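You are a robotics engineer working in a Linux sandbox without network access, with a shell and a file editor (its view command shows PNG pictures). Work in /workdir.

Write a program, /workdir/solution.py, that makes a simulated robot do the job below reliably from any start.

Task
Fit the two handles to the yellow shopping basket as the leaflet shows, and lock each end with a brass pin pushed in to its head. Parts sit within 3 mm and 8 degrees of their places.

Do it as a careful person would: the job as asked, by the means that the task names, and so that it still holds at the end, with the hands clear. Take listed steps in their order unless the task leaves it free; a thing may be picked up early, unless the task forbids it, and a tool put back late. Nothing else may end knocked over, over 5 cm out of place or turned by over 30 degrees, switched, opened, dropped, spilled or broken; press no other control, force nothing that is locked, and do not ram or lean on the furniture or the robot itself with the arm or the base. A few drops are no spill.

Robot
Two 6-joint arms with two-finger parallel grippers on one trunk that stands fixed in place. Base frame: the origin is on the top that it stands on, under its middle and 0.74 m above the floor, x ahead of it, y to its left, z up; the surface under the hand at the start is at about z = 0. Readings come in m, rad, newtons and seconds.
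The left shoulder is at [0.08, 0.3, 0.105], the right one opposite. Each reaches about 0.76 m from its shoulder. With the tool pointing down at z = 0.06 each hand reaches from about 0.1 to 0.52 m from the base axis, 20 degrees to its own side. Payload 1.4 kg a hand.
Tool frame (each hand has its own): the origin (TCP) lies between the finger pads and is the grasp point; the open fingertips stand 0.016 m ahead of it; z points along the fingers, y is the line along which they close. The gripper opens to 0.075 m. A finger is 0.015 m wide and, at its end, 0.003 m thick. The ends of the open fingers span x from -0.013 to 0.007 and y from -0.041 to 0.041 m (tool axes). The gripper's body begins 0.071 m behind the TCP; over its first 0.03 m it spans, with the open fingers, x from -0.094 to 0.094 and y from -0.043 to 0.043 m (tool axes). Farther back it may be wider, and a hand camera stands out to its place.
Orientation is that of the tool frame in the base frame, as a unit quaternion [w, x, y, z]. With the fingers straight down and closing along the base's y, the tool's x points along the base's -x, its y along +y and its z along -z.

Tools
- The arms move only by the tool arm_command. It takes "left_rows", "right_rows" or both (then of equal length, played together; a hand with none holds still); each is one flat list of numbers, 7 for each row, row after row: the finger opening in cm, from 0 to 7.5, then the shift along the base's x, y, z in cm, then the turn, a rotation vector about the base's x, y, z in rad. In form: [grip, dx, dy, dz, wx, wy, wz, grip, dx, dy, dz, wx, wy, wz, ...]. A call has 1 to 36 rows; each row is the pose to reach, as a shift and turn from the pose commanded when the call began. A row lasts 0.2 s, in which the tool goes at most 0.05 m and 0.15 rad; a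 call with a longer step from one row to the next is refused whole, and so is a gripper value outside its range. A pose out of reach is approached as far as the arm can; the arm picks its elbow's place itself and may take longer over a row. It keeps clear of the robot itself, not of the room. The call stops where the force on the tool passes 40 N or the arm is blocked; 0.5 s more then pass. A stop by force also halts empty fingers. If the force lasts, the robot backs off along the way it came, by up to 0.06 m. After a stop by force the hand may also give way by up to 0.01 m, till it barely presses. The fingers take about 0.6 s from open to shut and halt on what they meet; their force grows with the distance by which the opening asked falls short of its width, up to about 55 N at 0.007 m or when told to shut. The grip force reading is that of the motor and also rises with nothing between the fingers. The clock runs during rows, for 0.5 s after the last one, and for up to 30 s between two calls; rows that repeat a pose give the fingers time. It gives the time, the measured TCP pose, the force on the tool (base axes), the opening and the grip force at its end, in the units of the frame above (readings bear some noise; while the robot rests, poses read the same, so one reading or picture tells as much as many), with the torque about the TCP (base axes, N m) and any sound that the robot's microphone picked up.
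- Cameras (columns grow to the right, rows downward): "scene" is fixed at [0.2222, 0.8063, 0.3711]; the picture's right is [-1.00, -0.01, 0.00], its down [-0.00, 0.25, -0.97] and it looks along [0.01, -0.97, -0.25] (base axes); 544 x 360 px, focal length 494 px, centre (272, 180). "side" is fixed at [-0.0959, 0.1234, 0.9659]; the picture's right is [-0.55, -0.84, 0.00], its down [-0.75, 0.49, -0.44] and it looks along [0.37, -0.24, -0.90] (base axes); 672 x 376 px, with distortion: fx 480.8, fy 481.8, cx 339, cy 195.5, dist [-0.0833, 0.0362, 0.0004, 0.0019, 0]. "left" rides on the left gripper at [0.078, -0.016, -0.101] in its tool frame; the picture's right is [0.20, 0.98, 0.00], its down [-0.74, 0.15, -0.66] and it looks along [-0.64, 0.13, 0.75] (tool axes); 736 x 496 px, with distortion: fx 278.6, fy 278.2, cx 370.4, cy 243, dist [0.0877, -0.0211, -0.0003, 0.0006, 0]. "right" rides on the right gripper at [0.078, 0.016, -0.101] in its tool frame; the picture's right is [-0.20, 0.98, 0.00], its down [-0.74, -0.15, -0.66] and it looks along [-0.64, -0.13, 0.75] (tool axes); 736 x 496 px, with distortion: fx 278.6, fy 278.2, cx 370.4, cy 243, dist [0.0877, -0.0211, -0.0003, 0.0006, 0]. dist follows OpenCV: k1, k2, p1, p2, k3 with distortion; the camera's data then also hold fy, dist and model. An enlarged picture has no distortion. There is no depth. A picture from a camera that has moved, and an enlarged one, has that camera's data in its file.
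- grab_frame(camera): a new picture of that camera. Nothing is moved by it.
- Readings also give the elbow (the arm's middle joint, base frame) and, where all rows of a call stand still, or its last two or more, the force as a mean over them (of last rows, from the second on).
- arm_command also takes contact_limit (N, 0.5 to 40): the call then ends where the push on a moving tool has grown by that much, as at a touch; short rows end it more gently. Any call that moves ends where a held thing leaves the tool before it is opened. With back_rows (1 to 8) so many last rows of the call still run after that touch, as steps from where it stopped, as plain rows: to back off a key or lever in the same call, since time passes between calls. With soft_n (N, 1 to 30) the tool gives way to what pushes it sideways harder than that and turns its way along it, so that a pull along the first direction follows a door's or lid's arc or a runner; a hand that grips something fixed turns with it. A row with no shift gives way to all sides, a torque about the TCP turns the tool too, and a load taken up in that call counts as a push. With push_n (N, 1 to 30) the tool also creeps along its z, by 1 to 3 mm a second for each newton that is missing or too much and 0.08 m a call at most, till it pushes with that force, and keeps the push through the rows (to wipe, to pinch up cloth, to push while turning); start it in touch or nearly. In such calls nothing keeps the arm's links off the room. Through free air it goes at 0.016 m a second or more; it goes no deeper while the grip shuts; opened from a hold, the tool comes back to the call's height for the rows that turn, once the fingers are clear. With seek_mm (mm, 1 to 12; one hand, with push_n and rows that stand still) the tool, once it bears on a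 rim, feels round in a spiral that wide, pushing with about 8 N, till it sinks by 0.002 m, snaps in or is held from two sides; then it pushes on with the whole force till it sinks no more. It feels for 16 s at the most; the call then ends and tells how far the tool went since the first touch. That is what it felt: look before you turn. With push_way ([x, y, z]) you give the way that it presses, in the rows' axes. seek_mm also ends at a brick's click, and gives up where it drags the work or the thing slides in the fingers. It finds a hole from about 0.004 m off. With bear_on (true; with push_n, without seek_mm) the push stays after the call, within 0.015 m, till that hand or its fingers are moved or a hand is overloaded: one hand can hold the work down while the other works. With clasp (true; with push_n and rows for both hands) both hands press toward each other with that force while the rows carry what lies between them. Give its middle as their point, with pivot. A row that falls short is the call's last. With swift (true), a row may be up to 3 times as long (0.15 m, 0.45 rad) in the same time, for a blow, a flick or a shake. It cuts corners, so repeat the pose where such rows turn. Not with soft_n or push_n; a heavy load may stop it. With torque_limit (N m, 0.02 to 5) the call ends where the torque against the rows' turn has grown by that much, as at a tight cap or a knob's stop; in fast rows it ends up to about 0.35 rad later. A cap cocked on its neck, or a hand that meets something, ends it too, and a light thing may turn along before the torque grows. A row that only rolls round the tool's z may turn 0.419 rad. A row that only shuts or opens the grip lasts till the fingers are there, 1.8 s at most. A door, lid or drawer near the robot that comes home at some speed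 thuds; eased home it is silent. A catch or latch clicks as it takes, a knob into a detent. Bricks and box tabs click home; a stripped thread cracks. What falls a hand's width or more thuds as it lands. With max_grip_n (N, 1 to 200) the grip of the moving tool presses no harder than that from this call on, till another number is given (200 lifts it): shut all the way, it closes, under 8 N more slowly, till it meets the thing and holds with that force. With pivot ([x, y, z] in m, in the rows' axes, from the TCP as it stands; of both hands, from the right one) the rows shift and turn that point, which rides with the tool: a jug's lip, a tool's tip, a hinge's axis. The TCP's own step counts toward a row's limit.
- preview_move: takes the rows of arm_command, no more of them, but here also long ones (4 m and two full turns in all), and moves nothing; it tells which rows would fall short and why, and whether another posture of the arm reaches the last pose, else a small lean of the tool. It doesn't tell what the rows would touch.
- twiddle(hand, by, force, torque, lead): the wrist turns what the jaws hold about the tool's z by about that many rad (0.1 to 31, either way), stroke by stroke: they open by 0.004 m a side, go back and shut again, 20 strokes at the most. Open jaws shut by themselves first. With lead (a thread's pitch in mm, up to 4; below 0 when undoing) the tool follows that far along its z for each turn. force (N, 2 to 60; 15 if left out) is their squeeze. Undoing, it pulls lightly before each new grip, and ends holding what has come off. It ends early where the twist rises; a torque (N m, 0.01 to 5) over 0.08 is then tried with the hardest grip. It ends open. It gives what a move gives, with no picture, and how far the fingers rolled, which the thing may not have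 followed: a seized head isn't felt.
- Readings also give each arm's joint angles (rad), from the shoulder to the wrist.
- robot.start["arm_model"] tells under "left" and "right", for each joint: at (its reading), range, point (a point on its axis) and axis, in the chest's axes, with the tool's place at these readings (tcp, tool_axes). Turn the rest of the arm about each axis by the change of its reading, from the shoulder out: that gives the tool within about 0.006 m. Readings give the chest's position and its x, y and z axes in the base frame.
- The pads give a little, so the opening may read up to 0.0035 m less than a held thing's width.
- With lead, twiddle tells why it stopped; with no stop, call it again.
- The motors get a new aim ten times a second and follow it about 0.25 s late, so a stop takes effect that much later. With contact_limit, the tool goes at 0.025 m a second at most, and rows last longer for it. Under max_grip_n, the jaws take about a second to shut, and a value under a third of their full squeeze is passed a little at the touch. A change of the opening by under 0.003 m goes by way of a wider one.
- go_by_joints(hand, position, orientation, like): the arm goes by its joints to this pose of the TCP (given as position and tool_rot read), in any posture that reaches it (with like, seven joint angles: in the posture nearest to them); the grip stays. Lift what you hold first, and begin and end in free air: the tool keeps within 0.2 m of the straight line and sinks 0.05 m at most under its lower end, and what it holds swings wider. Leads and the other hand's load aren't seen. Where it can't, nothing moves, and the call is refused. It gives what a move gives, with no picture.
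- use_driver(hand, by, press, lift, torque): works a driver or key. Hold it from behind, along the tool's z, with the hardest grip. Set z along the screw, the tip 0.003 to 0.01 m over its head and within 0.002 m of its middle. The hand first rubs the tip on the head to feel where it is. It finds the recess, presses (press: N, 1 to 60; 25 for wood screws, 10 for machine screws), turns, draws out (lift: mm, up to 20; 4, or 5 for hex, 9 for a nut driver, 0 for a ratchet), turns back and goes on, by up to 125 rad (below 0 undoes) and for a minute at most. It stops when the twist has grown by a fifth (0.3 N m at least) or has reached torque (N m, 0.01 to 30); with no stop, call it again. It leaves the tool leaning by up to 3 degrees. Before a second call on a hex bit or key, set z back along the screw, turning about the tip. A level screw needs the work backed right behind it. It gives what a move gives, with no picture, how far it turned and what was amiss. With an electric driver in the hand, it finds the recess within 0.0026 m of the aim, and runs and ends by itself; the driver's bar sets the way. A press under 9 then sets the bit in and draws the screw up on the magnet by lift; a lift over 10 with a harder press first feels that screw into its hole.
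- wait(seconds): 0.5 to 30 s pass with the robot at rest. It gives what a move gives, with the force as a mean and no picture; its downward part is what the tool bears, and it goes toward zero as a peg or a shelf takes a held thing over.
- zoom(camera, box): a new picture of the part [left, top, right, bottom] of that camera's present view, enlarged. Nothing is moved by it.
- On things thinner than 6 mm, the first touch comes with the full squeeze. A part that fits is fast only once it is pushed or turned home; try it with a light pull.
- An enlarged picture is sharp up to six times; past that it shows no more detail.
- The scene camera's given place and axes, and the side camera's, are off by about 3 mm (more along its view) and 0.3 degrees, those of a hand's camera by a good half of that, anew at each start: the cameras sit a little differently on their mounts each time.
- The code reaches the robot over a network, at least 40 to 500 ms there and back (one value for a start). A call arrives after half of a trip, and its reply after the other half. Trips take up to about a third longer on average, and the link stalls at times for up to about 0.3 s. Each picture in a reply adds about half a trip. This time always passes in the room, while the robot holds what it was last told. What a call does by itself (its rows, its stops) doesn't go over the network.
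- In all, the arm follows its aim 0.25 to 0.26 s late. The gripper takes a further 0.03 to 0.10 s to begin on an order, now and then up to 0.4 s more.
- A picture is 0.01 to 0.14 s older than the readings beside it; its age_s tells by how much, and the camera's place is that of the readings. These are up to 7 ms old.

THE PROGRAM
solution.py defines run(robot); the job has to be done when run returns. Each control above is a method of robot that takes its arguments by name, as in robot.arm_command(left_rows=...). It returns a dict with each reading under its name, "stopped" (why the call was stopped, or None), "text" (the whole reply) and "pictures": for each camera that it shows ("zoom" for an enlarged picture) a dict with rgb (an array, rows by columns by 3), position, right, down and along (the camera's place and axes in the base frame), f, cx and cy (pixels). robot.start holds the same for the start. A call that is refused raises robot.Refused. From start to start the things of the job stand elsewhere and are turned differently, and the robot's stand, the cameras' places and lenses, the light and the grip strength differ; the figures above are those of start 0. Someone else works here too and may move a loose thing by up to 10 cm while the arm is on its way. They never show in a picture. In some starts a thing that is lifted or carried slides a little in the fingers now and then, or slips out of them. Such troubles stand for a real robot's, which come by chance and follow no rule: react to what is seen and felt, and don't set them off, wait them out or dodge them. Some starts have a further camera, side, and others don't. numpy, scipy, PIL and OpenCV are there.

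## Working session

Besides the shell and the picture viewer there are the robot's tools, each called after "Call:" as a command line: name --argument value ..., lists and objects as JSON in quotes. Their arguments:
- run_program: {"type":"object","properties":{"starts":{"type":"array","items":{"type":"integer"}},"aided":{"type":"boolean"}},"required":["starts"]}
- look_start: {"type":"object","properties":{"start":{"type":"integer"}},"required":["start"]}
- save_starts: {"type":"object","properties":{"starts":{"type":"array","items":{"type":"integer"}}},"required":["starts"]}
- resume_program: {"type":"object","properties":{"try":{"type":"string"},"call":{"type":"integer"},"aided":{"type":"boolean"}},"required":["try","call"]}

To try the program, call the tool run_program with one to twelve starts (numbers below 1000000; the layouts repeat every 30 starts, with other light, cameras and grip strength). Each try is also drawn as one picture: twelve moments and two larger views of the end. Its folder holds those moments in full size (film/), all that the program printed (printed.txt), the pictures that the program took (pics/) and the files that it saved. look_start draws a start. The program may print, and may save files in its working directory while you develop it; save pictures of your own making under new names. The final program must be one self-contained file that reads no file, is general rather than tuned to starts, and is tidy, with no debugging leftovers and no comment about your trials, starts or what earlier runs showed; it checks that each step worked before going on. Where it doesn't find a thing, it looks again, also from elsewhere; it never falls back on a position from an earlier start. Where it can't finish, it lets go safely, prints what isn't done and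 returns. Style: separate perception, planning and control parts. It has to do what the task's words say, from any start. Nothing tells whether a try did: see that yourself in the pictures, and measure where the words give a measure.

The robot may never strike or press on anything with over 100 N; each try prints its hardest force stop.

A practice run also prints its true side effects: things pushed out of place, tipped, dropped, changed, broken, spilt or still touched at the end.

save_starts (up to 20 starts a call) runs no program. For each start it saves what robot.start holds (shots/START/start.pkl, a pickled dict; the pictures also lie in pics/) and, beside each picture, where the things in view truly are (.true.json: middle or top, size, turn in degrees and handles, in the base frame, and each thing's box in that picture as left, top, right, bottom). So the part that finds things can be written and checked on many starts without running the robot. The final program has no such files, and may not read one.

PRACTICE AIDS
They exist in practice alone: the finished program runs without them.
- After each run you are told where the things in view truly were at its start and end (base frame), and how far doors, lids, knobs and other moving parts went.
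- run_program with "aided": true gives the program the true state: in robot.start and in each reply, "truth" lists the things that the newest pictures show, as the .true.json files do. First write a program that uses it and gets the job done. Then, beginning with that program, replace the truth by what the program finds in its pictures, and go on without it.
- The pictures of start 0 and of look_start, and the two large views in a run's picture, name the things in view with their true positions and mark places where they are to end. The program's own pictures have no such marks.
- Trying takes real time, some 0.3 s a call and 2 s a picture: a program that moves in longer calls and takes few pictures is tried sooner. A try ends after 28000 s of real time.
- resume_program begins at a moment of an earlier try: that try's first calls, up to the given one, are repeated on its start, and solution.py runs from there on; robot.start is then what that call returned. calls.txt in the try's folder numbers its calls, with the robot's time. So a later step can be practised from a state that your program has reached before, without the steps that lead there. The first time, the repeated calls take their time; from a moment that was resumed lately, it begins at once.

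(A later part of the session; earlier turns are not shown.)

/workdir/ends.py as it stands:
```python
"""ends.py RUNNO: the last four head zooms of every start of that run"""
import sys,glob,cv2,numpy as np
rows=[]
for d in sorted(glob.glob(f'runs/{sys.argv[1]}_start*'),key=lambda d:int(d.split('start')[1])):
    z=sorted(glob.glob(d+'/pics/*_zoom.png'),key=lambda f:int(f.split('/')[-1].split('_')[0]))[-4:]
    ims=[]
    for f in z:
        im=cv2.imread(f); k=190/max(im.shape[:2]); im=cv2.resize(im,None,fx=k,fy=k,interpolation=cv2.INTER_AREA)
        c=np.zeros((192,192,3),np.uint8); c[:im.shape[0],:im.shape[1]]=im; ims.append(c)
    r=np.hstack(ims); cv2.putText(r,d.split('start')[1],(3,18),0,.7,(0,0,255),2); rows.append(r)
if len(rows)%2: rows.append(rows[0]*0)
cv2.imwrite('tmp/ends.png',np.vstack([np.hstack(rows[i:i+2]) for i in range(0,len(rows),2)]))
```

Call:
run_program --starts '[203,233,160,171,146,162,148,149,136,161,144,147]' --aided true

```text
start 203: the program ran to its end; ended at 696 s after 527 calls; force stops 0; side effects: none; picture: runs/038_start203/film.png
truly, at the start (base frame, m): shopping basket middle [0.255, -0.07, 0.055], turned 2.0 degrees; basket handle middle [0.26, 0.135, 0.065], turned -90.0 degrees; brass pin middle [0.128, 0.073, 0.006], turned -115.0 degrees; brass pin middle [0.198, 0.214, 0.006], turned -91.0 degrees; basket handle middle [0.239, -0.228, 0.065], turned -91.0 degrees; wing nut middle [0.325, 0.295, 0.01], turned -20.0 degrees; wing nut middle [0.325, 0.37, 0.01], turned -70.0 degrees; strap guide middle [0.265, 0.27, 0.017], turned -90.0 degrees; brass spacer middle [0.265, 0.325, 0.011], turned -90.0 degrees; brass spacer middle [0.265, 0.375, 0.011], turned -90.0 degrees; handle holder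 middle [0.239, -0.253, 0.012], turned -91.0 degrees; handle holder middle [0.26, 0.16, 0.012], turned -90.0 degrees; roller middle [0.2, 0.285, 0.011], turned -90.0 degrees; roller middle [0.2, 0.355, 0.011], turned -90.0 degrees; cover plate middle [0.376, 0.56, 0.017], turned -90.0 degrees; leaflet middle [0.516, -0.038, 0.133], turned -93.0 degrees
truly, at the end (base frame, m): shopping basket middle [0.238, -0.072, 0.055], turned 0.0 degrees; basket handle middle [0.319, -0.072, 0.133], turned 180.0 degrees; brass pin middle [0.15, -0.021, 0.089], turned -89.0 degrees; brass pin middle [0.326, -0.122, 0.089], turned 90.0 degrees; basket handle middle [0.157, -0.071, 0.133], turned 0.0 degrees; brass pin middle [0.327, -0.022, 0.089], turned 87.0 degrees; brass pin middle [0.149, -0.121, 0.089], turned -90.0 degrees; strap guide middle [0.265, 0.27, 0.017], turned -90.0 degrees; brass spacer middle [0.265, 0.325, 0.011], turned -90.0 degrees; brass spacer middle [0.265, 0.375, 0.011], turned -90.0 degrees; wing nut middle [0.325, 0.295, 0.01], turned -20.0 degrees; handle holder middle [0.239, -0.253, 0.012], turned -91.0 degrees; wing nut middle [0.325, 0.37, 0.01], turned -70.0 degrees; roller middle [0.2, 0.355, 0.011], turned -90.0 degrees; roller middle [0.2, 0.285, 0.011], turned -90.0 degrees; handle holder middle [0.26, 0.16, 0.012], turned -90.0 degrees
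Both handles are fitted and locked.
real 1048 s cpu 55 calls 527 sim 695.9

start 233: the program ran to its end; ended at 724 s after 634 calls; force stops 0; side effects: none; picture: runs/038_start233/film.png
truly, at the start (base frame, m): shopping basket middle [0.255, -0.07, 0.055], turned 2.0 degrees; basket handle middle [0.26, 0.135, 0.065], turned -90.0 degrees; brass pin middle [0.128, 0.073, 0.006], turned -115.0 degrees; brass pin middle [0.198, 0.214, 0.006], turned -91.0 degrees; basket handle middle [0.239, -0.228, 0.065], turned -91.0 degrees; brass pin middle [0.224, -0.317, 0.005], turned 135.0 degrees; brass pin middle [0.222, -0.363, 0.006], turned -10.0 degrees; wing nut middle [0.325, 0.295, 0.01], turned -20.0 degrees; wing nut middle [0.325, 0.37, 0.01], turned -70.0 degrees; strap guide middle [0.265, 0.27, 0.017], turned -90.0 degrees; brass spacer middle [0.265, 0.325, 0.011], turned -90.0 degrees; brass spacer middle [0.265, 0.375, 0.011], turned -90.0 degrees; handle holder middle [0.239, -0.253, 0.012], turned -91.0 degrees; handle holder middle [0.26, 0.16, 0.012], turned -90.0 degrees; roller middle [0.2, 0.285, 0.011], turned -90.0 degrees; roller middle [0.2, 0.355, 0.011], turned -90.0 degrees
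truly, at the end (base frame, m): shopping basket middle [0.222, -0.074, 0.055], turned -2.0 degrees; basket handle middle [0.303, -0.076, 0.133], turned 178.0 degrees; brass pin middle [0.135, -0.021, 0.089], turned -89.0 degrees; brass pin middle [0.313, -0.027, 0.089], turned 88.0 degrees; basket handle middle [0.142, -0.071, 0.133], turned -2.0 degrees; brass pin middle [0.309, -0.126, 0.089], turned -77.0 degrees; brass pin middle [0.132, -0.12, 0.089], turned 87.0 degrees; strap guide middle [0.265, 0.27, 0.017], turned -90.0 degrees; brass spacer middle [0.265, 0.325, 0.011], turned -90.0 degrees; brass spacer middle [0.265, 0.375, 0.011], turned -90.0 degrees; wing nut middle [0.325, 0.295, 0.01], turned -20.0 degrees; wing nut middle [0.325, 0.37, 0.01], turned -70.0 degrees; roller middle [0.2, 0.285, 0.011], turned -90.0 degrees; roller middle [0.2, 0.355, 0.011], turned -90.0 degrees; handle holder middle [0.238, -0.252, 0.012], turned -92.0 degrees; handle holder middle [0.26, 0.16, 0.012], turned -90.0 degrees
Trouble: a pin is no longer where it was. 181
Both handles are fitted and locked.
real 1149 s cpu 76 calls 634 sim 724.4

start 160: the program ran to its end; ended at 729 s after 634 calls; force stops 0; side effects: none; picture: runs/038_start160/film.png
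truly, at the start (base frame, m): shopping basket middle [0.197, -0.026, 0.055], turned 4.0 degrees; basket handle middle [0.26, 0.135, 0.065], turned -90.0 degrees; brass pin middle [0.069, 0.061, 0.006], turned -169.0 degrees; brass pin middle [0.361, 0.285, 0.006], turned 13.0 degrees; basket handle middle [0.236, -0.25, 0.065], turned -87.0 degrees; brass pin middle [0.199, -0.186, 0.006], turned 89.0 degrees; brass pin middle [0.302, -0.335, 0.005], turned 98.0 degrees; wing nut middle [0.325, 0.295, 0.01], turned -20.0 degrees; wing nut middle [0.325, 0.37, 0.01], turned -70.0 degrees; strap guide middle [0.265, 0.27, 0.017], turned -90.0 degrees; brass spacer middle [0.265, 0.325, 0.011], turned -90.0 degrees; brass spacer middle [0.265, 0.375, 0.011], turned -90.0 degrees; handle holder middle [0.238, -0.275, 0.012], turned -87.0 degrees; handle holder middle [0.26, 0.16, 0.012], turned -90.0 degrees; roller middle [0.2, 0.285, 0.011], turned -90.0 degrees; roller middle [0.2, 0.355, 0.011], turned -90.0 degrees
truly, at the end (base frame, m): shopping basket middle [0.161, -0.051, 0.055], turned 25.0 degrees; basket handle middle [0.234, -0.016, 0.133], turned -155.0 degrees; brass pin middle [0.059, -0.043, 0.089], turned 114.0 degrees; brass pin middle [0.22, 0.032, 0.089], turned -78.0 degrees; basket handle middle [0.087, -0.084, 0.133], turned 25.0 degrees; brass pin middle [0.262, -0.058, 0.089], turned 116.0 degrees; brass pin middle [0.101, -0.133, 0.089], turned 113.0 degrees; strap guide middle [0.265, 0.27, 0.017], turned -90.0 degrees; brass spacer middle [0.265, 0.325, 0.011], turned -90.0 degrees; brass spacer middle [0.265, 0.375, 0.011], turned -90.0 degrees; handle holder middle [0.237, -0.275, 0.012], turned -87.0 degrees; wing nut middle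 [0.325, 0.295, 0.01], turned -20.0 degrees; wing nut middle [0.325, 0.37, 0.01], turned -70.0 degrees; roller middle [0.2, 0.355, 0.011], turned -90.0 degrees; roller middle [0.2, 0.285, 0.011], turned -90.0 degrees; handle holder middle [0.26, 0.161, 0.012], turned -90.0 degrees
Trouble: a pin is not in its hole. 316
Both handles are fitted and locked.
real 1188 s cpu 65 calls 634 sim 728.5

start 171: the program ran to its end; ended at 648 s after 453 calls; force stops 0; side effects: none; picture: runs/038_start171/film.png
truly, at the start (base frame, m): shopping basket middle [0.217, 0.015, 0.055], turned 110.0 degrees; basket handle middle [0.267, 0.2, 0.065], turned -85.0 degrees; brass pin middle [0.46, 0.202, 0.006], turned -175.0 degrees; basket handle middle [0.304, -0.181, 0.065], turned -93.0 degrees; brass pin middle [0.332, -0.262, 0.005], turned 86.0 degrees; wing nut middle [0.325, 0.345, 0.01], turned -20.0 degrees; strap guide middle [0.265, 0.32, 0.017], turned -90.0 degrees; handle holder middle [0.303, -0.206, 0.012], turned -93.0 degrees; wing nut middle [0.325, 0.42, 0.01], turned -70.0 degrees; handle holder middle [0.264, 0.225, 0.012], turned -85.0 degrees; brass spacer middle [0.265, 0.375, 0.011], turned -90.0 degrees; brass spacer middle [0.265, 0.425, 0.011], turned -90.0 degrees; roller middle [0.2, 0.335, 0.011], turned -90.0 degrees; leaflet middle [0.553, -0.114, 0.133], turned -102.0 degrees; roller middle [0.2, 0.405, 0.011], turned -90.0 degrees; cover plate middle [0.376, 0.61, 0.017], turned -90.0 degrees
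truly, at the end (base frame, m): shopping basket middle [0.218, -0.021, 0.055], turned 111.0 degrees; basket handle middle [0.189, 0.055, 0.133], turned -69.0 degrees; brass pin middle [0.297, -0.085, 0.089], turned 24.0 degrees; brass pin middle [0.233, 0.081, 0.089], turned -161.0 degrees; basket handle middle [0.248, -0.096, 0.133], turned -69.0 degrees; brass pin middle [0.14, 0.044, 0.089], turned -158.0 degrees; brass pin middle [0.203, -0.121, 0.089], turned 22.0 degrees; strap guide middle [0.265, 0.32, 0.017], turned -90.0 degrees; brass spacer middle [0.265, 0.375, 0.011], turned -90.0 degrees; roller middle [0.2, 0.335, 0.011], turned -90.0 degrees; wing nut middle [0.325, 0.345, 0.01], turned -20.0 degrees; brass spacer middle [0.265, 0.425, 0.011], turned -90.0 degrees; roller middle [0.2, 0.405, 0.011], turned -90.0 degrees; handle holder middle [0.303, -0.206, 0.012], turned -93.0 degrees; handle holder middle [0.264, 0.225, 0.012], turned -85.0 degrees; wing nut middle [0.325, 0.42, 0.01], turned -70.0 degrees
Both handles are fitted and locked.
real 910 s cpu 48 calls 453 sim 647.7

start 146: the program ran to its end; ended at 926 s after 559 calls; force stops 0; side effects: none; picture: runs/038_start146/film.png
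truly, at the start (base frame, m): shopping basket middle [0.189, -0.062, 0.055], turned 179.0 degrees; basket handle middle [0.25, 0.142, 0.065], turned -89.0 degrees; brass pin middle [0.341, 0.075, 0.006], turned 96.0 degrees; brass pin middle [0.415, 0.242, 0.006], turned -178.0 degrees; basket handle middle [0.26, -0.215, 0.065], turned -90.0 degrees; brass pin middle [0.193, -0.296, 0.005], turned -99.0 degrees; brass pin middle [0.218, -0.35, 0.006], turned -8.0 degrees; wing nut middle [0.325, 0.295, 0.01], turned -20.0 degrees; wing nut middle [0.325, 0.37, 0.01], turned -70.0 degrees; strap guide middle [0.265, 0.27, 0.017], turned -90.0 degrees; brass spacer middle [0.265, 0.325, 0.011], turned -90.0 degrees; handle holder middle [0.26, -0.24, 0.012], turned -90.0 degrees; brass spacer middle [0.265, 0.375, 0.011], turned -90.0 degrees; handle holder middle [0.25, 0.167, 0.012], turned -89.0 degrees; roller middle [0.2, 0.285, 0.011], turned -90.0 degrees; roller middle [0.2, 0.355, 0.011], turned -90.0 degrees
truly, at the end (base frame, m): shopping basket middle [0.204, -0.061, 0.055], turned 174.0 degrees; basket handle middle [0.124, -0.053, 0.133], turned 174.0 degrees; brass pin middle [0.111, -0.101, 0.089], turned -100.0 degrees; brass pin middle [0.121, -0.003, 0.089], turned -106.0 degrees; basket handle middle [0.284, -0.069, 0.133], turned -6.0 degrees; brass pin middle [0.287, -0.12, 0.089], turned 86.0 degrees; brass pin middle [0.297, -0.021, 0.089], turned 80.0 degrees; strap guide middle [0.265, 0.27, 0.017], turned -90.0 degrees; brass spacer middle [0.265, 0.325, 0.011], turned -90.0 degrees; brass spacer middle [0.265, 0.375, 0.011], turned -90.0 degrees; wing nut middle [0.325, 0.295, 0.01], turned -20.0 degrees; wing nut middle [0.325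, 0.37, 0.01], turned -70.0 degrees; roller middle [0.2, 0.355, 0.011], turned -90.0 degrees; roller middle [0.2, 0.285, 0.011], turned -90.0 degrees; handle holder middle [0.26, -0.24, 0.012], turned -90.0 degrees; handle holder middle [0.25, 0.167, 0.012], turned -89.0 degrees
Trouble: a pin is no longer where it was. 253
Both handles are fitted and locked.
real 1244 s cpu 70 calls 559 sim 925.4

start 162: the program ran to its end; ended at 582 s after 446 calls; force stops 0; side effects: none; picture: runs/038_start162/film.png
truly, at the start (base frame, m): shopping basket middle [0.272, -0.024, 0.055], turned -83.0 degrees; basket handle middle [0.353, 0.168, 0.065], turned -96.0 degrees; brass pin middle [0.104, 0.002, 0.006], turned -180.0 degrees; brass pin middle [0.374, 0.142, 0.022], turned 174.0 degrees; basket handle middle [0.263, -0.223, 0.065], turned -93.0 degrees; brass pin middle [0.321, -0.16, 0.006], turned -134.0 degrees; brass pin middle [0.245, -0.34, 0.006], turned 48.0 degrees; wing nut middle [0.325, 0.295, 0.01], turned -20.0 degrees; wing nut middle [0.325, 0.37, 0.01], turned -70.0 degrees; handle holder middle [0.356, 0.192, 0.012], turned -96.0 degrees; strap guide middle [0.265, 0.27, 0.017], turned -90.0 degrees; brass spacer middle [0.265, 0.325, 0.011], turned -90.0 degrees; handle holder middle [0.261, -0.248, 0.012], turned -93.0 degrees; brass spacer middle [0.265, 0.375, 0.011], turned -90.0 degrees; roller middle [0.2, 0.285, 0.011], turned -90.0 degrees; roller middle [0.2, 0.355, 0.011], turned -90.0 degrees
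truly, at the end (base frame, m): shopping basket middle [0.27, -0.025, 0.055], turned -81.0 degrees; basket handle middle [0.257, 0.055, 0.133], turned -81.0 degrees; brass pin middle [0.333, -0.104, 0.089], turned 8.0 degrees; brass pin middle [0.305, 0.07, 0.089], turned 6.0 degrees; basket handle middle [0.283, -0.104, 0.133], turned -81.0 degrees; brass pin middle [0.206, 0.054, 0.089], turned -168.0 degrees; brass pin middle [0.235, -0.12, 0.089], turned 9.0 degrees; strap guide middle [0.265, 0.27, 0.017], turned -90.0 degrees; brass spacer middle [0.265, 0.325, 0.011], turned -90.0 degrees; brass spacer middle [0.265, 0.375, 0.011], turned -90.0 degrees; roller middle [0.2, 0.355, 0.011], turned -90.0 degrees; wing nut middle [0.325, 0.295, 0.01], turned -20.0 degrees; roller middle [0.2, 0.285, 0.011], turned -90.0 degrees; wing nut middle [0.325, 0.37, 0.01], turned -70.0 degrees; handle holder middle [0.26, -0.249, 0.012], turned -93.0 degrees; handle holder middle [0.356, 0.192, 0.012], turned -95.0 degrees
Both handles are fitted and locked.
real 921 s cpu 55 calls 446 sim 582.0

start 148: the program ran to its end; ended at 636 s after 457 calls; force stops 0; side effects: none; picture: runs/038_start148/film.png
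truly, at the start (base frame, m): shopping basket middle [0.233, -0.101, 0.055], turned -5.0 degrees; basket handle middle [0.293, 0.072, 0.065], turned -92.0 degrees; brass pin middle [0.179, 0.083, 0.006], turned 155.0 degrees; brass pin middle [0.396, -0.006, 0.006], turned -18.0 degrees; basket handle middle [0.218, -0.341, 0.065], turned -84.0 degrees; brass pin middle [0.237, -0.27, 0.006], turned -34.0 degrees; brass pin middle [0.331, -0.464, 0.006], turned 170.0 degrees; wing nut middle [0.325, 0.27, 0.01], turned -70.0 degrees; wing nut middle [0.325, 0.195, 0.01], turned -20.0 degrees; brass spacer middle [0.265, 0.275, 0.011], turned -90.0 degrees; brass spacer middle [0.265, 0.225, 0.011], turned -90.0 degrees; cover plate middle [0.376, 0.46, 0.017], turned -90.0 degrees; plate rest middle [0.375, 0.46, 0.007], turned -90.0 degrees; strap guide middle [0.265, 0.17, 0.017], turned -90.0 degrees; roller middle [0.2, 0.255, 0.011], turned -90.0 degrees; straightener base middle [0.26, 0.472, 0.03], turned -90.0 degrees
truly, at the end (base frame, m): shopping basket middle [0.241, -0.101, 0.055], turned 0.0 degrees; basket handle middle [0.322, -0.102, 0.133], turned 0.0 degrees; brass pin middle [0.152, -0.051, 0.089], turned -89.0 degrees; brass pin middle [0.33, -0.053, 0.089], turned 93.0 degrees; basket handle middle [0.16, -0.101, 0.133], turned 0.0 degrees; brass pin middle [0.329, -0.152, 0.089], turned 90.0 degrees; brass pin middle [0.152, -0.15, 0.089], turned -94.0 degrees; brass spacer middle [0.265, 0.275, 0.011], turned -90.0 degrees; handle holder middle [0.221, -0.366, 0.012], turned -84.0 degrees; wing nut middle [0.325, 0.27, 0.01], turned -70.0 degrees; brass spacer middle [0.265, 0.225, 0.011], turned -90.0 degrees; roller middle [0.2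, 0.255, 0.011], turned -90.0 degrees; straightener base middle [0.26, 0.472, 0.03], turned -90.0 degrees; strap guide middle [0.265, 0.17, 0.017], turned -90.0 degrees; wing nut middle [0.325, 0.195, 0.01], turned -20.0 degrees; cover plate middle [0.376, 0.46, 0.017], turned -90.0 degrees
Both handles are fitted and locked.
real 918 s cpu 40 calls 457 sim 636.1

start 149: the program ran to its end; ended at 706 s after 552 calls; force stops 0; side effects: none; picture: runs/038_start149/film.png
truly, at the start (base frame, m): shopping basket middle [0.287, 0.138, 0.055], turned 92.0 degrees; basket handle middle [0.217, 0.306, 0.065], turned -97.0 degrees; brass pin middle [0.187, -0.011, 0.006], turned -60.0 degrees; brass pin middle [0.39, 0.273, 0.006], turned -72.0 degrees; basket handle middle [0.21, -0.065, 0.065], turned -90.0 degrees; brass pin middle [0.095, -0.018, 0.006], turned 99.0 degrees; brass pin middle [0.34, 0.011, 0.006], turned -42.0 degrees; handle holder middle [0.221, 0.331, 0.012], turned -97.0 degrees; wing nut middle [0.275, 0.445, 0.01], turned -20.0 degrees; strap guide middle [0.215, 0.42, 0.017], turned -90.0 degrees; leaflet middle [0.561, 0.09, 0.133], turned -94.0 degrees; brass spacer middle [0.215, 0.475, 0.011], turned -90.0 degrees; wing nut middle [0.275, 0.52, 0.01], turned -70.0 degrees; roller middle [0.15, 0.435, 0.011], turned -90.0 degrees; handle holder middle [0.21, -0.09, 0.012], turned -90.0 degrees; brass spacer middle [0.215, 0.525, 0.011], turned -90.0 degrees
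truly, at the end (base frame, m): shopping basket middle [0.29, 0.154, 0.055], turned 92.0 degrees; basket handle middle [0.287, 0.235, 0.133], turned -88.0 degrees; brass pin middle [0.237, 0.241, 0.089], turned -175.0 degrees; brass pin middle [0.337, 0.245, 0.089], turned -176.0 degrees; basket handle middle [0.293, 0.074, 0.133], turned -88.0 degrees; brass pin middle [0.244, 0.064, 0.089], turned 6.0 degrees; brass pin middle [0.343, 0.068, 0.089], turned 2.0 degrees; handle holder middle [0.22, 0.331, 0.012], turned -97.0 degrees; strap guide middle [0.215, 0.42, 0.017], turned -90.0 degrees; wing nut middle [0.275, 0.445, 0.01], turned -20.0 degrees; brass spacer middle [0.215, 0.475, 0.011], turned -90.0 degrees; roller middle [0.15, 0.435, 0.011], turned -90.0 degrees; wing nut middle [0.275, 0.52, 0.01], turned -70.0 degrees; brass spacer middle [0.215, 0.525, 0.011], turned -90.0 degrees; roller middle [0.15, 0.505, 0.011], turned -90.0 degrees; handle holder middle [0.21, -0.09, 0.012], turned -90.0 degrees
Trouble: a pin is no longer where it was. 416
Both handles are fitted and locked.
real 1041 s cpu 49 calls 552 sim 705.4

start 136: the program ran to its end; ended at 671 s after 556 calls; force stops 0; side effects: none; picture: runs/038_start136/film.png
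truly, at the start (base frame, m): shopping basket middle [0.206, -0.044, 0.055], turned -83.0 degrees; basket handle middle [0.165, 0.112, 0.065], turned -87.0 degrees; basket handle middle [0.188, -0.21, 0.065], turned -91.0 degrees; brass pin middle [0.339, -0.282, 0.006], turned -93.0 degrees; wing nut middle [0.325, 0.295, 0.01], turned -20.0 degrees; wing nut middle [0.325, 0.37, 0.01], turned -70.0 degrees; strap guide middle [0.265, 0.27, 0.017], turned -90.0 degrees; brass spacer middle [0.265, 0.325, 0.011], turned -90.0 degrees; brass spacer middle [0.265, 0.375, 0.011], turned -90.0 degrees; leaflet middle [0.5, -0.117, 0.133], turned -90.0 degrees; roller middle [0.2, 0.285, 0.011], turned -90.0 degrees; roller middle [0.2, 0.355, 0.011], turned -90.0 degrees; handle holder middle [0.188, -0.235, 0.012], turned -91.0 degrees; cover plate middle [0.376, 0.56, 0.017], turned -90.0 degrees; plate rest middle [0.375, 0.56, 0.007], turned -90.0 degrees; handle holder middle [0.164, 0.137, 0.012], turned -87.0 degrees
truly, at the end (base frame, m): shopping basket middle [0.2, 0.012, 0.055], turned -87.0 degrees; basket handle middle [0.196, 0.093, 0.133], turned -87.0 degrees; brass pin middle [0.245, 0.103, 0.089], turned -178.0 degrees; basket handle middle [0.205, -0.069, 0.133], turned -87.0 degrees; brass pin middle [0.146, 0.098, 0.089], turned -167.0 degrees; brass pin middle [0.254, -0.074, 0.089], turned 2.0 degrees; strap guide middle [0.265, 0.27, 0.017], turned -90.0 degrees; brass spacer middle [0.265, 0.325, 0.011], turned -90.0 degrees; brass spacer middle [0.265, 0.375, 0.011], turned -90.0 degrees; wing nut middle [0.325, 0.295, 0.01], turned -20.0 degrees; roller middle [0.2, 0.355, 0.011], turned -90.0 degrees; wing nut middle [0.325, 0.37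, 0.01], turned -70.0 degrees; roller middle [0.2, 0.285, 0.011], turned -90.0 degrees; handle holder middle [0.188, -0.235, 0.012], turned -91.0 degrees; handle holder middle [0.164, 0.137, 0.012], turned -87.0 degrees; leaflet middle [0.5, -0.117, 0.133], turned -90.0 degrees
Trouble: the right arm was stopped: stopped in row 11 (right hand): the held thing left the tool; the commanded pose is now the measured one. 187
Both handles are fitted and locked.
real 1048 s cpu 47 calls 556 sim 670.5

start 161: the program ran to its end; ended at 749 s after 453 calls; force stops 0; side effects: none; picture: runs/038_start161/film.png
truly, at the start (base frame, m): shopping basket middle [0.223, -0.03, 0.055], turned -116.0 degrees; basket handle middle [0.26, 0.135, 0.065], turned -90.0 degrees; brass pin middle [0.143, 0.204, 0.006], turned -120.0 degrees; brass pin middle [0.456, 0.138, 0.006], turned 45.0 degrees; basket handle middle [0.23, -0.204, 0.065], turned -84.0 degrees; brass pin middle [0.355, -0.215, 0.006], turned -119.0 degrees; brass pin middle [0.336, -0.342, 0.006], turned 121.0 degrees; wing nut middle [0.325, 0.295, 0.01], turned -20.0 degrees; wing nut middle [0.325, 0.37, 0.01], turned -70.0 degrees; strap guide middle [0.265, 0.27, 0.017], turned -90.0 degrees; brass spacer middle [0.265, 0.325, 0.011], turned -90.0 degrees; brass spacer middle [0.265, 0.375, 0.011], turned -90.0 degrees; handle holder middle [0.233, -0.229, 0.012], turned -84.0 degrees; handle holder middle [0.26, 0.16, 0.012], turned -90.0 degrees; leaflet middle [0.534, -0.12, 0.133], turned -95.0 degrees; roller middle [0.2, 0.285, 0.011], turned -90.0 degrees
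truly, at the end (base frame, m): shopping basket middle [0.239, -0.037, 0.055], turned -98.0 degrees; basket handle middle [0.25, 0.043, 0.133], turned -98.0 degrees; brass pin middle [0.178, -0.118, 0.089], turned -9.0 degrees; brass pin middle [0.277, -0.131, 0.089], turned -12.0 degrees; basket handle middle [0.229, -0.117, 0.133], turned -98.0 degrees; brass pin middle [0.3, 0.044, 0.089], turned 172.0 degrees; brass pin middle [0.202, 0.058, 0.089], turned 175.0 degrees; strap guide middle [0.265, 0.27, 0.017], turned -90.0 degrees; brass spacer middle [0.265, 0.325, 0.011], turned -90.0 degrees; brass spacer middle [0.265, 0.375, 0.011], turned -90.0 degrees; wing nut middle [0.325, 0.295, 0.01], turned -20.0 degrees; wing nut middle [0.325, 0.37, 0.01], turned -70.0 degrees; roller middle [0.2, 0.355, 0.011], turned -90.0 degrees; roller middle [0.2, 0.285, 0.011], turned -90.0 degrees; handle holder middle [0.232, -0.229, 0.012], turned -84.0 degrees; handle holder middle [0.26, 0.16, 0.012], turned -90.0 degrees
Both handles are fitted and locked.
real 981 s cpu 42 calls 453 sim 748.9

start 144: the program ran to its end; ended at 1219 s after 807 calls; force stops 0; side effects: none; picture: runs/038_start144/film.png
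truly, at the start (base frame, m): shopping basket middle [0.18, -0.07, 0.055], turned 5.0 degrees; basket handle middle [0.319, 0.087, 0.065], turned -87.0 degrees; brass pin middle [0.08, 0.14, 0.006], turned 3.0 degrees; brass pin middle [0.175, 0.104, 0.006], turned 168.0 degrees; basket handle middle [0.239, -0.279, 0.065], turned -67.0 degrees; brass pin middle [0.324, -0.447, 0.006], turned 93.0 degrees; brass pin middle [0.4, -0.218, 0.006], turned 40.0 degrees; wing nut middle [0.325, 0.32, 0.01], turned -70.0 degrees; wing nut middle [0.325, 0.245, 0.01], turned -20.0 degrees; brass spacer middle [0.265, 0.275, 0.011], turned -90.0 degrees; brass spacer middle [0.265, 0.325, 0.011], turned -90.0 degrees; strap guide middle [0.265, 0.22, 0.017], turned -90.0 degrees; handle holder middle [0.248, -0.302, 0.012], turned -67.0 degrees; roller middle [0.2, 0.305, 0.011], turned -90.0 degrees; handle holder middle [0.318, 0.111, 0.012], turned -87.0 degrees; roller middle [0.2, 0.235, 0.011], turned -90.0 degrees
truly, at the end (base frame, m): shopping basket middle [0.156, -0.119, 0.055], turned 30.0 degrees; basket handle middle [0.226, -0.079, 0.133], turned 30.0 degrees; brass pin middle [0.053, -0.121, 0.089], turned -55.0 degrees; brass pin middle [0.104, -0.207, 0.089], turned -59.0 degrees; basket handle middle [0.085, -0.16, 0.133], turned 30.0 degrees; brass pin middle [0.207, -0.032, 0.089], turned 118.0 degrees; brass pin middle [0.257, -0.118, 0.089], turned 124.0 degrees; brass spacer middle [0.265, 0.325, 0.011], turned -90.0 degrees; handle holder middle [0.248, -0.302, 0.012], turned -67.0 degrees; brass spacer middle [0.265, 0.275, 0.011], turned -90.0 degrees; wing nut middle [0.325, 0.32, 0.01], turned -70.0 degrees; roller middle [0.2, 0.305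, 0.011], turned -90.0 degrees; strap guide middle [0.265, 0.22, 0.017], turned -90.0 degrees; wing nut middle [0.325, 0.245, 0.01], turned -20.0 degrees; roller middle [0.2, 0.235, 0.011], turned -90.0 degrees; straightener base middle [0.26, 0.522, 0.03], turned -90.0 degrees
Trouble: a pin is no longer where it was. 308
Trouble: the left arm was stopped: out of reach. 720
Both handles are fitted and locked.
real 1652 s cpu 75 calls 807 sim 1218.7

start 147: the program ran to its end; ended at 697 s after 529 calls; force stops 0; side effects: none; picture: runs/038_start147/film.png
truly, at the start (base frame, m): shopping basket middle [0.271, -0.025, 0.055], turned 171.0 degrees; basket handle middle [0.213, 0.138, 0.065], turned -84.0 degrees; brass pin middle [0.3, 0.288, 0.006], turned -146.0 degrees; brass pin middle [0.327, 0.167, 0.006], turned -31.0 degrees; basket handle middle [0.203, -0.206, 0.065], turned -92.0 degrees; brass pin middle [0.37, -0.208, 0.006], turned -93.0 degrees; wing nut middle [0.275, 0.345, 0.01], turned -20.0 degrees; wing nut middle [0.275, 0.42, 0.01], turned -70.0 degrees; strap guide middle [0.215, 0.32, 0.017], turned -90.0 degrees; handle holder middle [0.202, -0.231, 0.012], turned -92.0 degrees; brass spacer middle [0.215, 0.375, 0.011], turned -90.0 degrees; brass spacer middle [0.215, 0.425, 0.011], turned -90.0 degrees; handle holder middle [0.211, 0.163, 0.012], turned -84.0 degrees; roller middle [0.15, 0.335, 0.011], turned -90.0 degrees; leaflet middle [0.509, 0.032, 0.133], turned -85.0 degrees; roller middle [0.15, 0.405, 0.011], turned -90.0 degrees
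truly, at the end (base frame, m): shopping basket middle [0.262, -0.024, 0.055], turned 147.0 degrees; basket handle middle [0.195, 0.019, 0.133], turned 147.0 degrees; brass pin middle [0.215, 0.066, 0.089], turned -123.0 degrees; brass pin middle [0.161, -0.018, 0.089], turned -122.0 degrees; basket handle middle [0.33, -0.068, 0.133], turned -33.0 degrees; strap guide middle [0.215, 0.32, 0.017], turned -90.0 degrees; wing nut middle [0.275, 0.345, 0.01], turned -20.0 degrees; brass spacer middle [0.215, 0.375, 0.011], turned -90.0 degrees; wing nut middle [0.275, 0.42, 0.01], turned -70.0 degrees; brass spacer middle [0.215, 0.425, 0.011], turned -90.0 degrees; roller middle [0.15, 0.335, 0.011], turned -90.0 degrees; handle holder middle [0.202, -0.231, 0.012], turned -92.0 degrees; roller middle [0.15, 0.405, 0.011], turned -90.0 degrees; handle holder middle [0.211, 0.163, 0.012], turned -84.0 degrees; cover plate middle [0.326, 0.61, 0.017], turned -90.0 degrees; plate rest middle [0.325, 0.61, 0.007], turned -90.0 degrees
Both handles are fitted and locked.
real 1046 s cpu 64 calls 529 sim 697.1
```

```bash
cd /workdir && for s in 203 233 160 171 146 162 148 149 136 161 144 147; do echo "== $s"; grep -aE "REPLAN|TROUBLE|holder |room |STUCK" runs/038_start$s/trace.txt | cut -c1-170 | head -20; done; python ends.py 038
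```

```text
== 203
59 110s STEP seat_handle -1.0 room 0.022 [-21.4   0.  110.    0.  150.    0. ] penalty 0.0016 0.007
135 183s STEP seat_handle 1.0 room 0.022 [-36.4   0.  100.7   0.  140.    0. ] penalty 0.0016 0.007
205 249s STEP insert_pin -1.0 room 0.0188 [ -7.1   0.   11.3 179.   -0.   18.8] penalty 0.0006 0.007
254 312s STEP insert_pin 1.0 room 0.014 [ -3.8   2.3  13.2 170.   -0.    0. ] penalty 0.0052 0.007
305 382s STEP shift_pin 1.0 room -1.0 [ -3.3   2.2  12.4   0.  179.3 -15.7] penalty 0.0051 0.007
308 386s holder 1.00 47 [-4.2  0.1  0.   0.   0.   0.1]
308 386s room 0.0094 0.0048
308 386s REPLAN a pin lies too close to a holder for this grip
308 386s STEP shift_pin -1.0 room -1.0 [ 17.2   0.   10.6   0.  180.    0. ] penalty 0.0067 0.007
312 395s holder 1.00 43 [-4.4 -3.   0.   0.   0.   0.1]
312 395s room 0.0141 0.0177
316 399s holder 1.00 40 [0.  0.1 0.  0.  0.  0. ]
316 399s room 0.0177 0.0177
341 442s STEP insert_pin 1.0 room 0.0113 [  -0.1   -0.    11.4 -178.9    0.    20.4] penalty 0.0007 0.007
392 513s STEP slide_basket 1.0 room -1.0 [105.    5.6  95.9 116.4 116.4 -20.5] penalty 0.0008 0.007
403 531s STEP shift_pin 1.0 room -1.0 [  8.3  10.   11.4 113.5 113.5 -25.2] penalty 0.0086 0.007
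406 540s holder 0.97 65 [-1.7 -2.5  0.   0.   0.   0.4]
406 540s room 0.0094 0.0122
409 543s holder 0.95 54 [1.2 0.2 0.  0.  0.  0.1]
409 543s room 0.0122 0.0121
== 233
64 111s STEP seat_handle -1.0 room 0.022 [-21.4   0.  110.    0.  150.    0. ] penalty 0.0016 0.007
116 163s STEP seat_handle 1.0 room 0.022 [-36.4   0.  100.7   0.  140.    0. ] penalty 0.0016 0.007
173 218s STEP insert_pin -1.0 room 0.0188 [ -7.1   0.   11.3 179.   -0.   18.8] penalty 0.0006 0.007
181 226s TROUBLE a pin is no longer where it was
236 310s STEP insert_pin -1.0 room 0.0188 [ -7.1   0.   11.3 179.   -0.   18.8] penalty 0.0006 0.007
285 364s STEP  -1.0 room 0.0135 [-12.4   0.   13.5 180.   -0.    0. ] penalty 0.0 0.007
308 382s STEP insert_pin 1.0 room 0.0147 [ -3.8   2.3  13.2 170.   -0.    0. ] penalty 0.0052 0.007
380 446s STEP  1.0 room 0.0135 [-12.4   0.   13.5 180.   -0.    0. ] penalty 0.0 0.007
406 464s STEP slide_basket -1.0 room -1.0 [105.    5.6  95.9 116.4 116.4 -20.5] penalty 0.0008 0.007
417 500s STEP shift_pin -1.0 room -1.0 [  21.4    0.    11.3   -0.  -165.    -0. ] penalty 0.0075 0.007
420 508s holder 1.00 47 [ 2.9 -1.3  0.   0.   0.  -0.3]
420 508s room 0.018 0.0197
425 512s holder 1.00 43 [-0.1  0.2  0.   0.   0.   0.2]
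425 512s room 0.0197 0.0198
447 532s STEP insert_pin -1.0 room 0.0113 [  -0.1   -0.    11.4 -178.9    0.    20.4] penalty 0.0007 0.007
494 578s STEP shift_pin 1.0 room -1.0 [  8.3   7.8  11.2 110.4 110.4 -29.6] penalty 0.0076 0.007
498 588s holder 0.94 61 [ 3.2 -3.   0.   0.   0.   0.5]
498 588s room 0.0075 0.0112
503 591s holder 0.92 54 [ 0.5  1.5  0.   0.   0.  -0. ]
503 591s room 0.0112 0.011
== 160
58 109s STEP seat_handle 1.0 room 0.022 [-21.2   0.  110.4   0.  155.    0. ] penalty 0.0012 0.007
110 164s STEP seat_handle -1.0 room 0.022 [ 12.2   0.  110.    0.  150.    0. ] penalty 0.0048 0.007
161 216s STEP insert_pin -1.0 room 0.0187 [ -3.8   2.3  12.8 170.   -0.    0. ] penalty 0.0021 0.007
212 264s STEP  -1.0 room 0.0135 [-12.4   0.   13.5 180.   -0.    0. ] penalty 0.0 0.007
234 282s STEP insert_pin 1.0 room 0.0166 [ -3.8   0.   10.6 180.   -0.    0. ] penalty 0.0 0.007
316 348s TROUBLE a pin is not in its hole
366 435s STEP insert_pin 1.0 room 0.0113 [  -0.1   -0.    11.4 -178.9    0.    20.4] penalty 0.0007 0.007
428 491s STEP  1.0 room 0.0135 [-15.1   0.   12.3 179.3  -0.   15.7] penalty 0.0 0.007
454 510s STEP insert_pin -1.0 room 0.0096 [ -8.   -2.4  13.5   3.3 151.5  13.3] penalty 0.0036 0.007
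458 517s holder 1.00 33 [-7.2  2.2  0.   0.   0.  -0.4]
458 517s room 0.0117 0.0131
463 521s holder 1.00 40 [-0.2  0.5  0.   0.   0.   0.3]
463 521s room 0.0131 0.0132
502 563s STEP  -1.0 room 0.0099 [-12.4   0.   13.5 180.   -0.    0. ] penalty 0.0 0.007
526 591s STEP slide_basket -1.0 room -1.0 [-105.     5.6   95.9  116.4  116.4  -20.5] penalty 0.0008 0.007
535 611s STEP shift_pin 1.0 room -1.0 [-10.4   0.    9.8   0.  135.    0. ] penalty 0.0071 0.007
539 619s REPLAN a pin lies elsewhere
539 619s STEP shift_pin 1.0 room -1.0 [-10.4   0.    9.8   0.  135.    0. ] penalty 0.0054 0.007
569 647s STEP insert_pin 1.0 room 0.0095 [ -3.8   0.   10.6 180.   -0.    0. ] penalty 0.0 0.007
== 171
61 136s STEP seat_handle -1.0 room 0.0162 [ -17.    -0.   113.  -169.2    0.   -61.6] penalty 0.0024 0.007
118 200s STEP seat_handle -1.0 room 0.022 [-21.2   0.  110.4   0.  155.    0. ] penalty 0.0012 0.007
170 256s STEP insert_pin -1.0 room 0.0166 [ -3.8   0.   10.6 180.   -0.    0. ] penalty 0.0 0.007
220 323s STEP insert_pin 1.0 room 0.0132 [ -8.7   0.   11.    0.  147.    0. ] penalty 0.0017 0.007
268 380s STEP shift_pin -1.0 room -1.0 [   8.3    7.    11.2  113.5 -113.5   25.2] penalty 0.0075 0.007
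272 390s holder 1.00 50 [-4.8 -0.3  0.   0.   0.  -0.4]
272 390s room 0.0136 0.0114
277 395s holder 1.00 51 [ 0.2 -1.3  0.   0.   0.  -0.1]
277 395s room 0.0114 0.011
301 422s STEP insert_pin -1.0 room 0.0188 [ -7.1   0.   11.3 179.   -0.   18.8] penalty 0.0006 0.007
348 477s STEP slide_basket 1.0 room -1.0 [ 105.    -5.6   95.9 -116.4  116.4   20.5] penalty 0.0008 0.007
362 512s STEP shift_pin 1.0 room -1.0 [ -7.9   2.4  13.8 168.6   1.9  22.2] penalty 0.0046 0.007
389 549s STEP insert_pin -1.0 room 0.0186 [ -7.1   0.   11.3 179.   -0.   18.8] penalty 0.0006 0.007
== 146
57 128s STEP seat_handle 1.0 room 0.022 [-21.2   0.  110.4   0.  155.    0. ] penalty 0.0012 0.007
106 201s STEP seat_handle -1.0 room 0.022 [-36.4   0.  100.7   0.  140.    0. ] penalty 0.0016 0.007
157 288s STEP insert_pin 1.0 room 0.0188 [ -7.1   0.   11.3 179.   -0.   18.8] penalty 0.0037 0.007
213 373s STEP  1.0 room 0.0135 [-12.4   0.   13.5 180.   -0.    0. ] penalty 0.0 0.007
238 411s STEP slide_basket -1.0 room -1.0 [ 105.    -5.6   95.9 -116.4  116.4   20.5] penalty 0.0008 0.007
249 434s STEP insert_pin 1.0 room 0.0113 [  -0.1   -0.    11.4 -178.9    0.    20.4] penalty 0.0007 0.007
253 442s TROUBLE a pin is no longer where it was
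296 532s STEP insert_pin 1.0 room 0.0113 [  -0.1   -0.    11.4 -178.9    0.    20.4] penalty 0.0007 0.007
345 610s STEP  1.0 room 0.012 [  -8.7    0.    14.3 -178.9    0.    20.4] penalty 0.0 0.007
367 648s STEP insert_pin -1.0 room 0.0186 [ -7.1   0.   11.3 179.   -0.   18.8] penalty 0.0006 0.007
419 720s STEP shift_pin -1.0 room -1.0 [   8.3   -5.7   11.3 -116.4 -116.4  -20.5] penalty 0.0074 0.007
422 726s holder 1.00 36 [-0.5 -1.6  0.   0.   0.  -0.2]
422 726s room 0.0145 0.0148
427 732s holder 1.00 35 [-0.5  0.9  0.   0.   0.   0.3]
427 732s room 0.0148 0.0147
451 766s STEP insert_pin -1.0 room 0.0186 [ -3.8   0.   10.6 180.   -0.    0. ] penalty 0.0 0.007
499 834s STEP  -1.0 room 0.0135 [-12.4   0.   13.5 180.   -0.    0. ] penalty 0.0 0.007
534 889s STEP  -1.0 room 0.0135 [-12.4   0.   13.5 180.   -0.    0. ] penalty 0.0 0.007
== 162
62 128s STEP seat_handle -1.0 room 0.022 [-36.4   0.  100.7   0.  140.    0. ] penalty 0.0016 0.007
109 172s STEP seat_handle -1.0 room 0.022 [ -32.6   -0.   104.4 -163.1    0.   -76.1] penalty 0.0024 0.007
163 248s STEP insert_pin -1.0 room 0.0188 [ -7.1   0.   11.3 179.   -0.   18.8] penalty 0.0006 0.007
208 296s STEP insert_pin -1.0 room 0.0143 [  -3.8   -2.3   12.8 -170.     0.     0. ] penalty 0.0021 0.007
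255 354s STEP shift_pin -1.0 room -1.0 [   4.7    0.    11.    -0.  -150.    -0. ] penalty 0.0016 0.007
285 386s STEP insert_pin -1.0 room 0.0187 [ -3.8   0.   10.6 180.   -0.    0. ] penalty 0.0 0.007
336 444s STEP shift_pin 1.0 room -1.0 [-13.9   8.2   0.  -52.4  90.7 -90.7] penalty 0.0 0.007
363 481s STEP insert_pin 1.0 room 0.0132 [ -8.7   0.   11.    0.  147.    0. ] penalty 0.0017 0.007
413 533s STEP  1.0 room 0.0135 [-21.7   0.    5.3   0.  135.    0. ] penalty 0.0 0.007
== 148
57 113s STEP seat_handle -1.0 room 0.02 [ 27.3   0.  102.3   0.  160.    0. ] penalty 0.0064 0.007
106 177s STEP seat_handle -1.0 room 0.022 [-36.4   0.  100.7   0.  140.    0. ] penalty 0.0016 0.007
157 240s STEP insert_pin -1.0 room 0.0188 [ -7.1   0.   11.3 179.   -0.   18.8] penalty 0.0006 0.007
209 312s STEP  -1.0 room 0.0135 [-12.4   0.   13.5 180.   -0.    0. ] penalty 0.0 0.007
231 336s STEP insert_pin -1.0 room 0.0112 [ -3.8   0.   10.6 180.   -0.    0. ] penalty 0.0 0.007
279 395s STEP shift_pin -1.0 room -1.0 [ -8.3  -2.4  13.4   3.5 149.5  13.1] penalty 0.0037 0.007
307 432s STEP insert_pin -1.0 room 0.0146 [ -3.8   0.   10.6 180.   -0.    0. ] penalty 0.0 0.007
351 491s STEP insert_pin 1.0 room 0.0073 [  -0.1   -0.    11.4 -178.9    0.    20.4] penalty 0.0037 0.007
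408 563s STEP  1.0 room 0.0135 [-12.4   0.   13.5 180.   -0.    0. ] penalty 0.0 0.007
== 149
62 131s STEP seat_handle -1.0 room 0.022 [ -4.9   0.  111.7   0.  135.    0. ] penalty 0.0036 0.007
112 180s STEP seat_handle 1.0 room 0.0196 [ 38.2   0.   89.2   0.  160.    0. ] penalty 0.0088 0.007
161 224s STEP insert_pin 1.0 room 0.0182 [ -3.8   2.3  12.8 170.   -0.    0. ] penalty 0.0021 0.007
211 282s STEP  1.0 room 0.0135 [-12.4   0.   13.5 180.   -0.    0. ] penalty 0.0 0.007
232 302s STEP  1.0 room 0.0135 [-12.4   0.   13.5 180.   -0.    0. ] penalty 0.0 0.007
258 327s STEP insert_pin -1.0 room 0.0132 [ -8.7  -2.3  13.2   3.8 146.5  12.8] penalty 0.0039 0.007
315 385s STEP  -1.0 room 0.0135 [-21.7   0.    5.3   0.  135.    0. ] penalty 0.0 0.007
341 414s STEP insert_pin 1.0 room 0.0155 [ -3.8   2.3  13.2 170.   -0.    0. ] penalty 0.0052 0.007
395 493s STEP  1.0 room 0.0135 [-15.1   0.   12.3 179.3  -0.   15.7] penalty 0.0 0.007
413 516s STEP shift_pin 1.0 room -1.0 [   8.3    3.    11.2  122.1 -122.1   10.7] penalty 0.0072 0.007
416 521s TROUBLE a pin is no longer where it was
458 590s STEP shift_pin 1.0 room -1.0 [ -8.3   2.4  13.4  -3.5 149.5 -13.1] penalty 0.0037 0.007
484 621s STEP insert_pin 1.0 room 0.0185 [ -7.1   0.   11.3 179.   -0.   18.8] penalty 0.0006 0.007
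== 136
60 109s STEP seat_handle -1.0 room 0.018 [ -17.    -0.   113.  -169.2    0.   -61.6] penalty 0.0024 0.007
121 172s STEP seat_handle -1.0 room 0.022 [ 11.9   0.  109.2   0.  140.    0. ] penalty 0.0056 0.007
171 220s STEP insert_pin -1.0 room 0.0187 [ -3.8   0.   10.6 180.   -0.    0. ] penalty 0.003 0.007
187 243s TROUBLE the right arm was stopped: stopped in row 11 (right hand): the held thing left the tool; the commanded pose is now the measured one
237 326s STEP insert_pin -1.0 room 0.0147 [ -3.8   0.   10.6 180.   -0.    0. ] penalty 0.0 0.007
283 375s STEP insert_pin 1.0 room 0.0133 [ -8.7   0.   11.    0.  147.    0. ] penalty 0.0017 0.007
332 428s STEP  1.0 room 0.0135 [-21.7   0.    5.3   0.  135.    0. ] penalty 0.0 0.007
350 450s STEP insert_pin -1.0 room 0.0096 [ -8.    0.   11.3   0.  152.    0. ] penalty 0.0015 0.007
422 520s STEP  -1.0 room 0.0135 [-21.7   0.    5.3   0.  135.    0. ] penalty 0.0 0.007
446 548s STEP insert_pin -1.0 room 0.0133 [ -8.7   0.   11.    0.  147.    0. ] penalty 0.0048 0.007
523 629s STEP  -1.0 room 0.0101 [-21.7   0.    5.3   0.  135.    0. ] penalty 0.0 0.007
== 161
58 130s STEP seat_handle 1.0 room 0.022 [-21.2   0.  110.4   0.  155.    0. ] penalty 0.0012 0.007
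112 199s STEP slide_basket 1.0 room -1.0 [-105.     6.    98.   127.3  127.3    0. ] penalty 0.0 0.007
121 228s STEP seat_handle -1.0 room 0.015 [ 26.6   0.  100.7   0.  140.    0. ] penalty 0.008 0.007
166 289s STEP insert_pin -1.0 room 0.0113 [  -0.1   -0.    11.4 -178.9    0.    20.4] penalty 0.0007 0.007
218 367s STEP insert_pin 1.0 room 0.0124 [ -8.7   2.3  13.2  -3.8 146.5 -12.8] penalty 0.0039 0.007
267 445s STEP  1.0 room 0.0135 [-21.7   0.    5.3   0.  135.    0. ] penalty 0.0 0.007
287 477s STEP shift_pin 1.0 room -1.0 [ -3.3   0.   10.6   0.  180.    0. ] penalty 0.0017 0.007
313 520s STEP insert_pin 1.0 room 0.0091 [  -0.1   -0.    11.4 -178.9    0.    20.4] penalty 0.0007 0.007
365 604s STEP shift_pin 1.0 room -1.0 [   4.3   -2.4   13.4 -164.5   -3.9   44.1] penalty 0.0037 0.007
395 652s STEP insert_pin -1.0 room 0.0117 [ -7.1   0.   11.3 179.   -0.   18.8] penalty 0.0006 0.007
== 144
59 131s STEP seat_handle -1.0 room 0.0213 [ -4.2   0.  113.7   0.  160.    0. ] penalty 0.0016 0.007
119 213s STEP seat_handle -1.0 room 0.022 [-21.2   0.  110.4   0.  155.    0. ] penalty 0.0012 0.007
168 281s STEP insert_pin 1.0 room 0.0094 [ -7.1   2.4  13.9 169.1   1.6  17.8] penalty 0.0058 0.007
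227 368s STEP slide_basket 1.0 room -1.0 [105.    5.6  95.9 116.4 116.4 -20.5] penalty 0.0008 0.007
237 388s STEP insert_pin 1.0 room 0.0098 [ -3.8   0.   10.6 180.   -0.    0. ] penalty 0.003 0.007
300 476s STEP insert_pin -1.0 room 0.0186 [ -3.8   2.3  13.2 170.   -0.    0. ] penalty 0.0052 0.007
308 490s TROUBLE a pin is no longer where it was
355 591s STEP insert_pin -1.0 room 0.0186 [ -7.1   0.   11.3 179.   -0.   18.8] penalty 0.0006 0.007
438 686s STEP  -1.0 room 0.012 [ -3.8   0.   10.6 180.   -0.    0. ] penalty 0.0 0.007
471 728s STEP  1.0 room 0.012 [ -3.8   0.   10.6 180.   -0.    0. ] penalty 0.0 0.007
511 776s STEP  1.0 room 0.012 [ -7.1   0.   11.3 179.   -0.   18.8] penalty 0.0006 0.007
547 818s STEP  1.0 room 0.0135 [-15.1   0.   12.3 179.3  -0.   15.7] penalty 0.0 0.007
567 841s STEP shift_pin -1.0 room -1.0 [  21.4    2.2   12.6   -1.9 -164.4   14.4] penalty 0.0109 0.007
576 860s REPLAN a pin lies elsewhere
577 864s STEP insert_pin -1.0 room 0.0088 [ -0.1   2.4  13.6 169.   -1.7 -19.3] penalty 0.0028 0.007
660 964s STEP  -1.0 room 0.0135 [-12.4   0.   13.5 180.   -0.    0. ] penalty 0.0 0.007
705 1021s STEP slide_basket -1.0 room -1.0 [-105.   -14.4   95.9  116.4  116.4  -20.5] penalty 0.0028 0.007
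717 1043s STEP  1.0 room 0.0115 [-12.4   0.   13.5 180.   -0.    0. ] penalty 0.0 0.007
720 1056s TROUBLE the left arm was stopped: out of reach
776 1170s STEP  1.0 room 0.008 [  -8.7    0.    14.3 -178.9    0.    20.4] penalty 0.0 0.007
== 147
60 120s STEP seat_handle -1.0 room 0.022 [-21.4   0.  110.    0.  150.    0. ] penalty 0.0016 0.007
115 177s STEP seat_handle 1.0 room 0.022 [-36.4   0.  100.7   0.  140.    0. ] penalty 0.0016 0.007
171 234s STEP shift_pin -1.0 room -1.0 [ -5.8   0.   11.5   0.  165.    0. ] penalty 0.0008 0.007
202 271s STEP insert_pin -1.0 room 0.0113 [  -0.1   -0.    11.4 -178.9    0.    20.4] penalty 0.0007 0.007
252 327s STEP  -1.0 room 0.012 [  -8.7    0.    14.3 -178.9    0.    20.4] penalty 0.0 0.007
274 349s STEP slide_basket -1.0 room -1.0 [ 105.    -5.6   95.9 -116.4  116.4   20.5] penalty 0.0008 0.007
285 376s STEP shift_pin -1.0 room -1.0 [   8.3    4.4   11.3  119.3 -119.3   15.7] penalty 0.0073 0.007
315 420s STEP insert_pin -1.0 room 0.0101 [ -3.8   0.   10.6 180.   -0.    0. ] penalty 0.0 0.007
361 472s STEP insert_pin 1.0 room 0.0132 [ -8.7   0.   11.    0.  147.    0. ] penalty 0.0017 0.007
415 533s STEP  1.0 room 0.0135 [-21.7   0.    5.3   0.  135.    0. ] penalty 0.0 0.007
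437 560s STEP shift_pin 1.0 room -1.0 [   4.3   -0.    11.2 -173.9    0.    46.6] penalty 0.0016 0.007
467 602s STEP insert_pin -1.0 room 0.0147 [ -3.8   0.   10.6 180.   -0.    0. ] penalty 0.0 0.007
```

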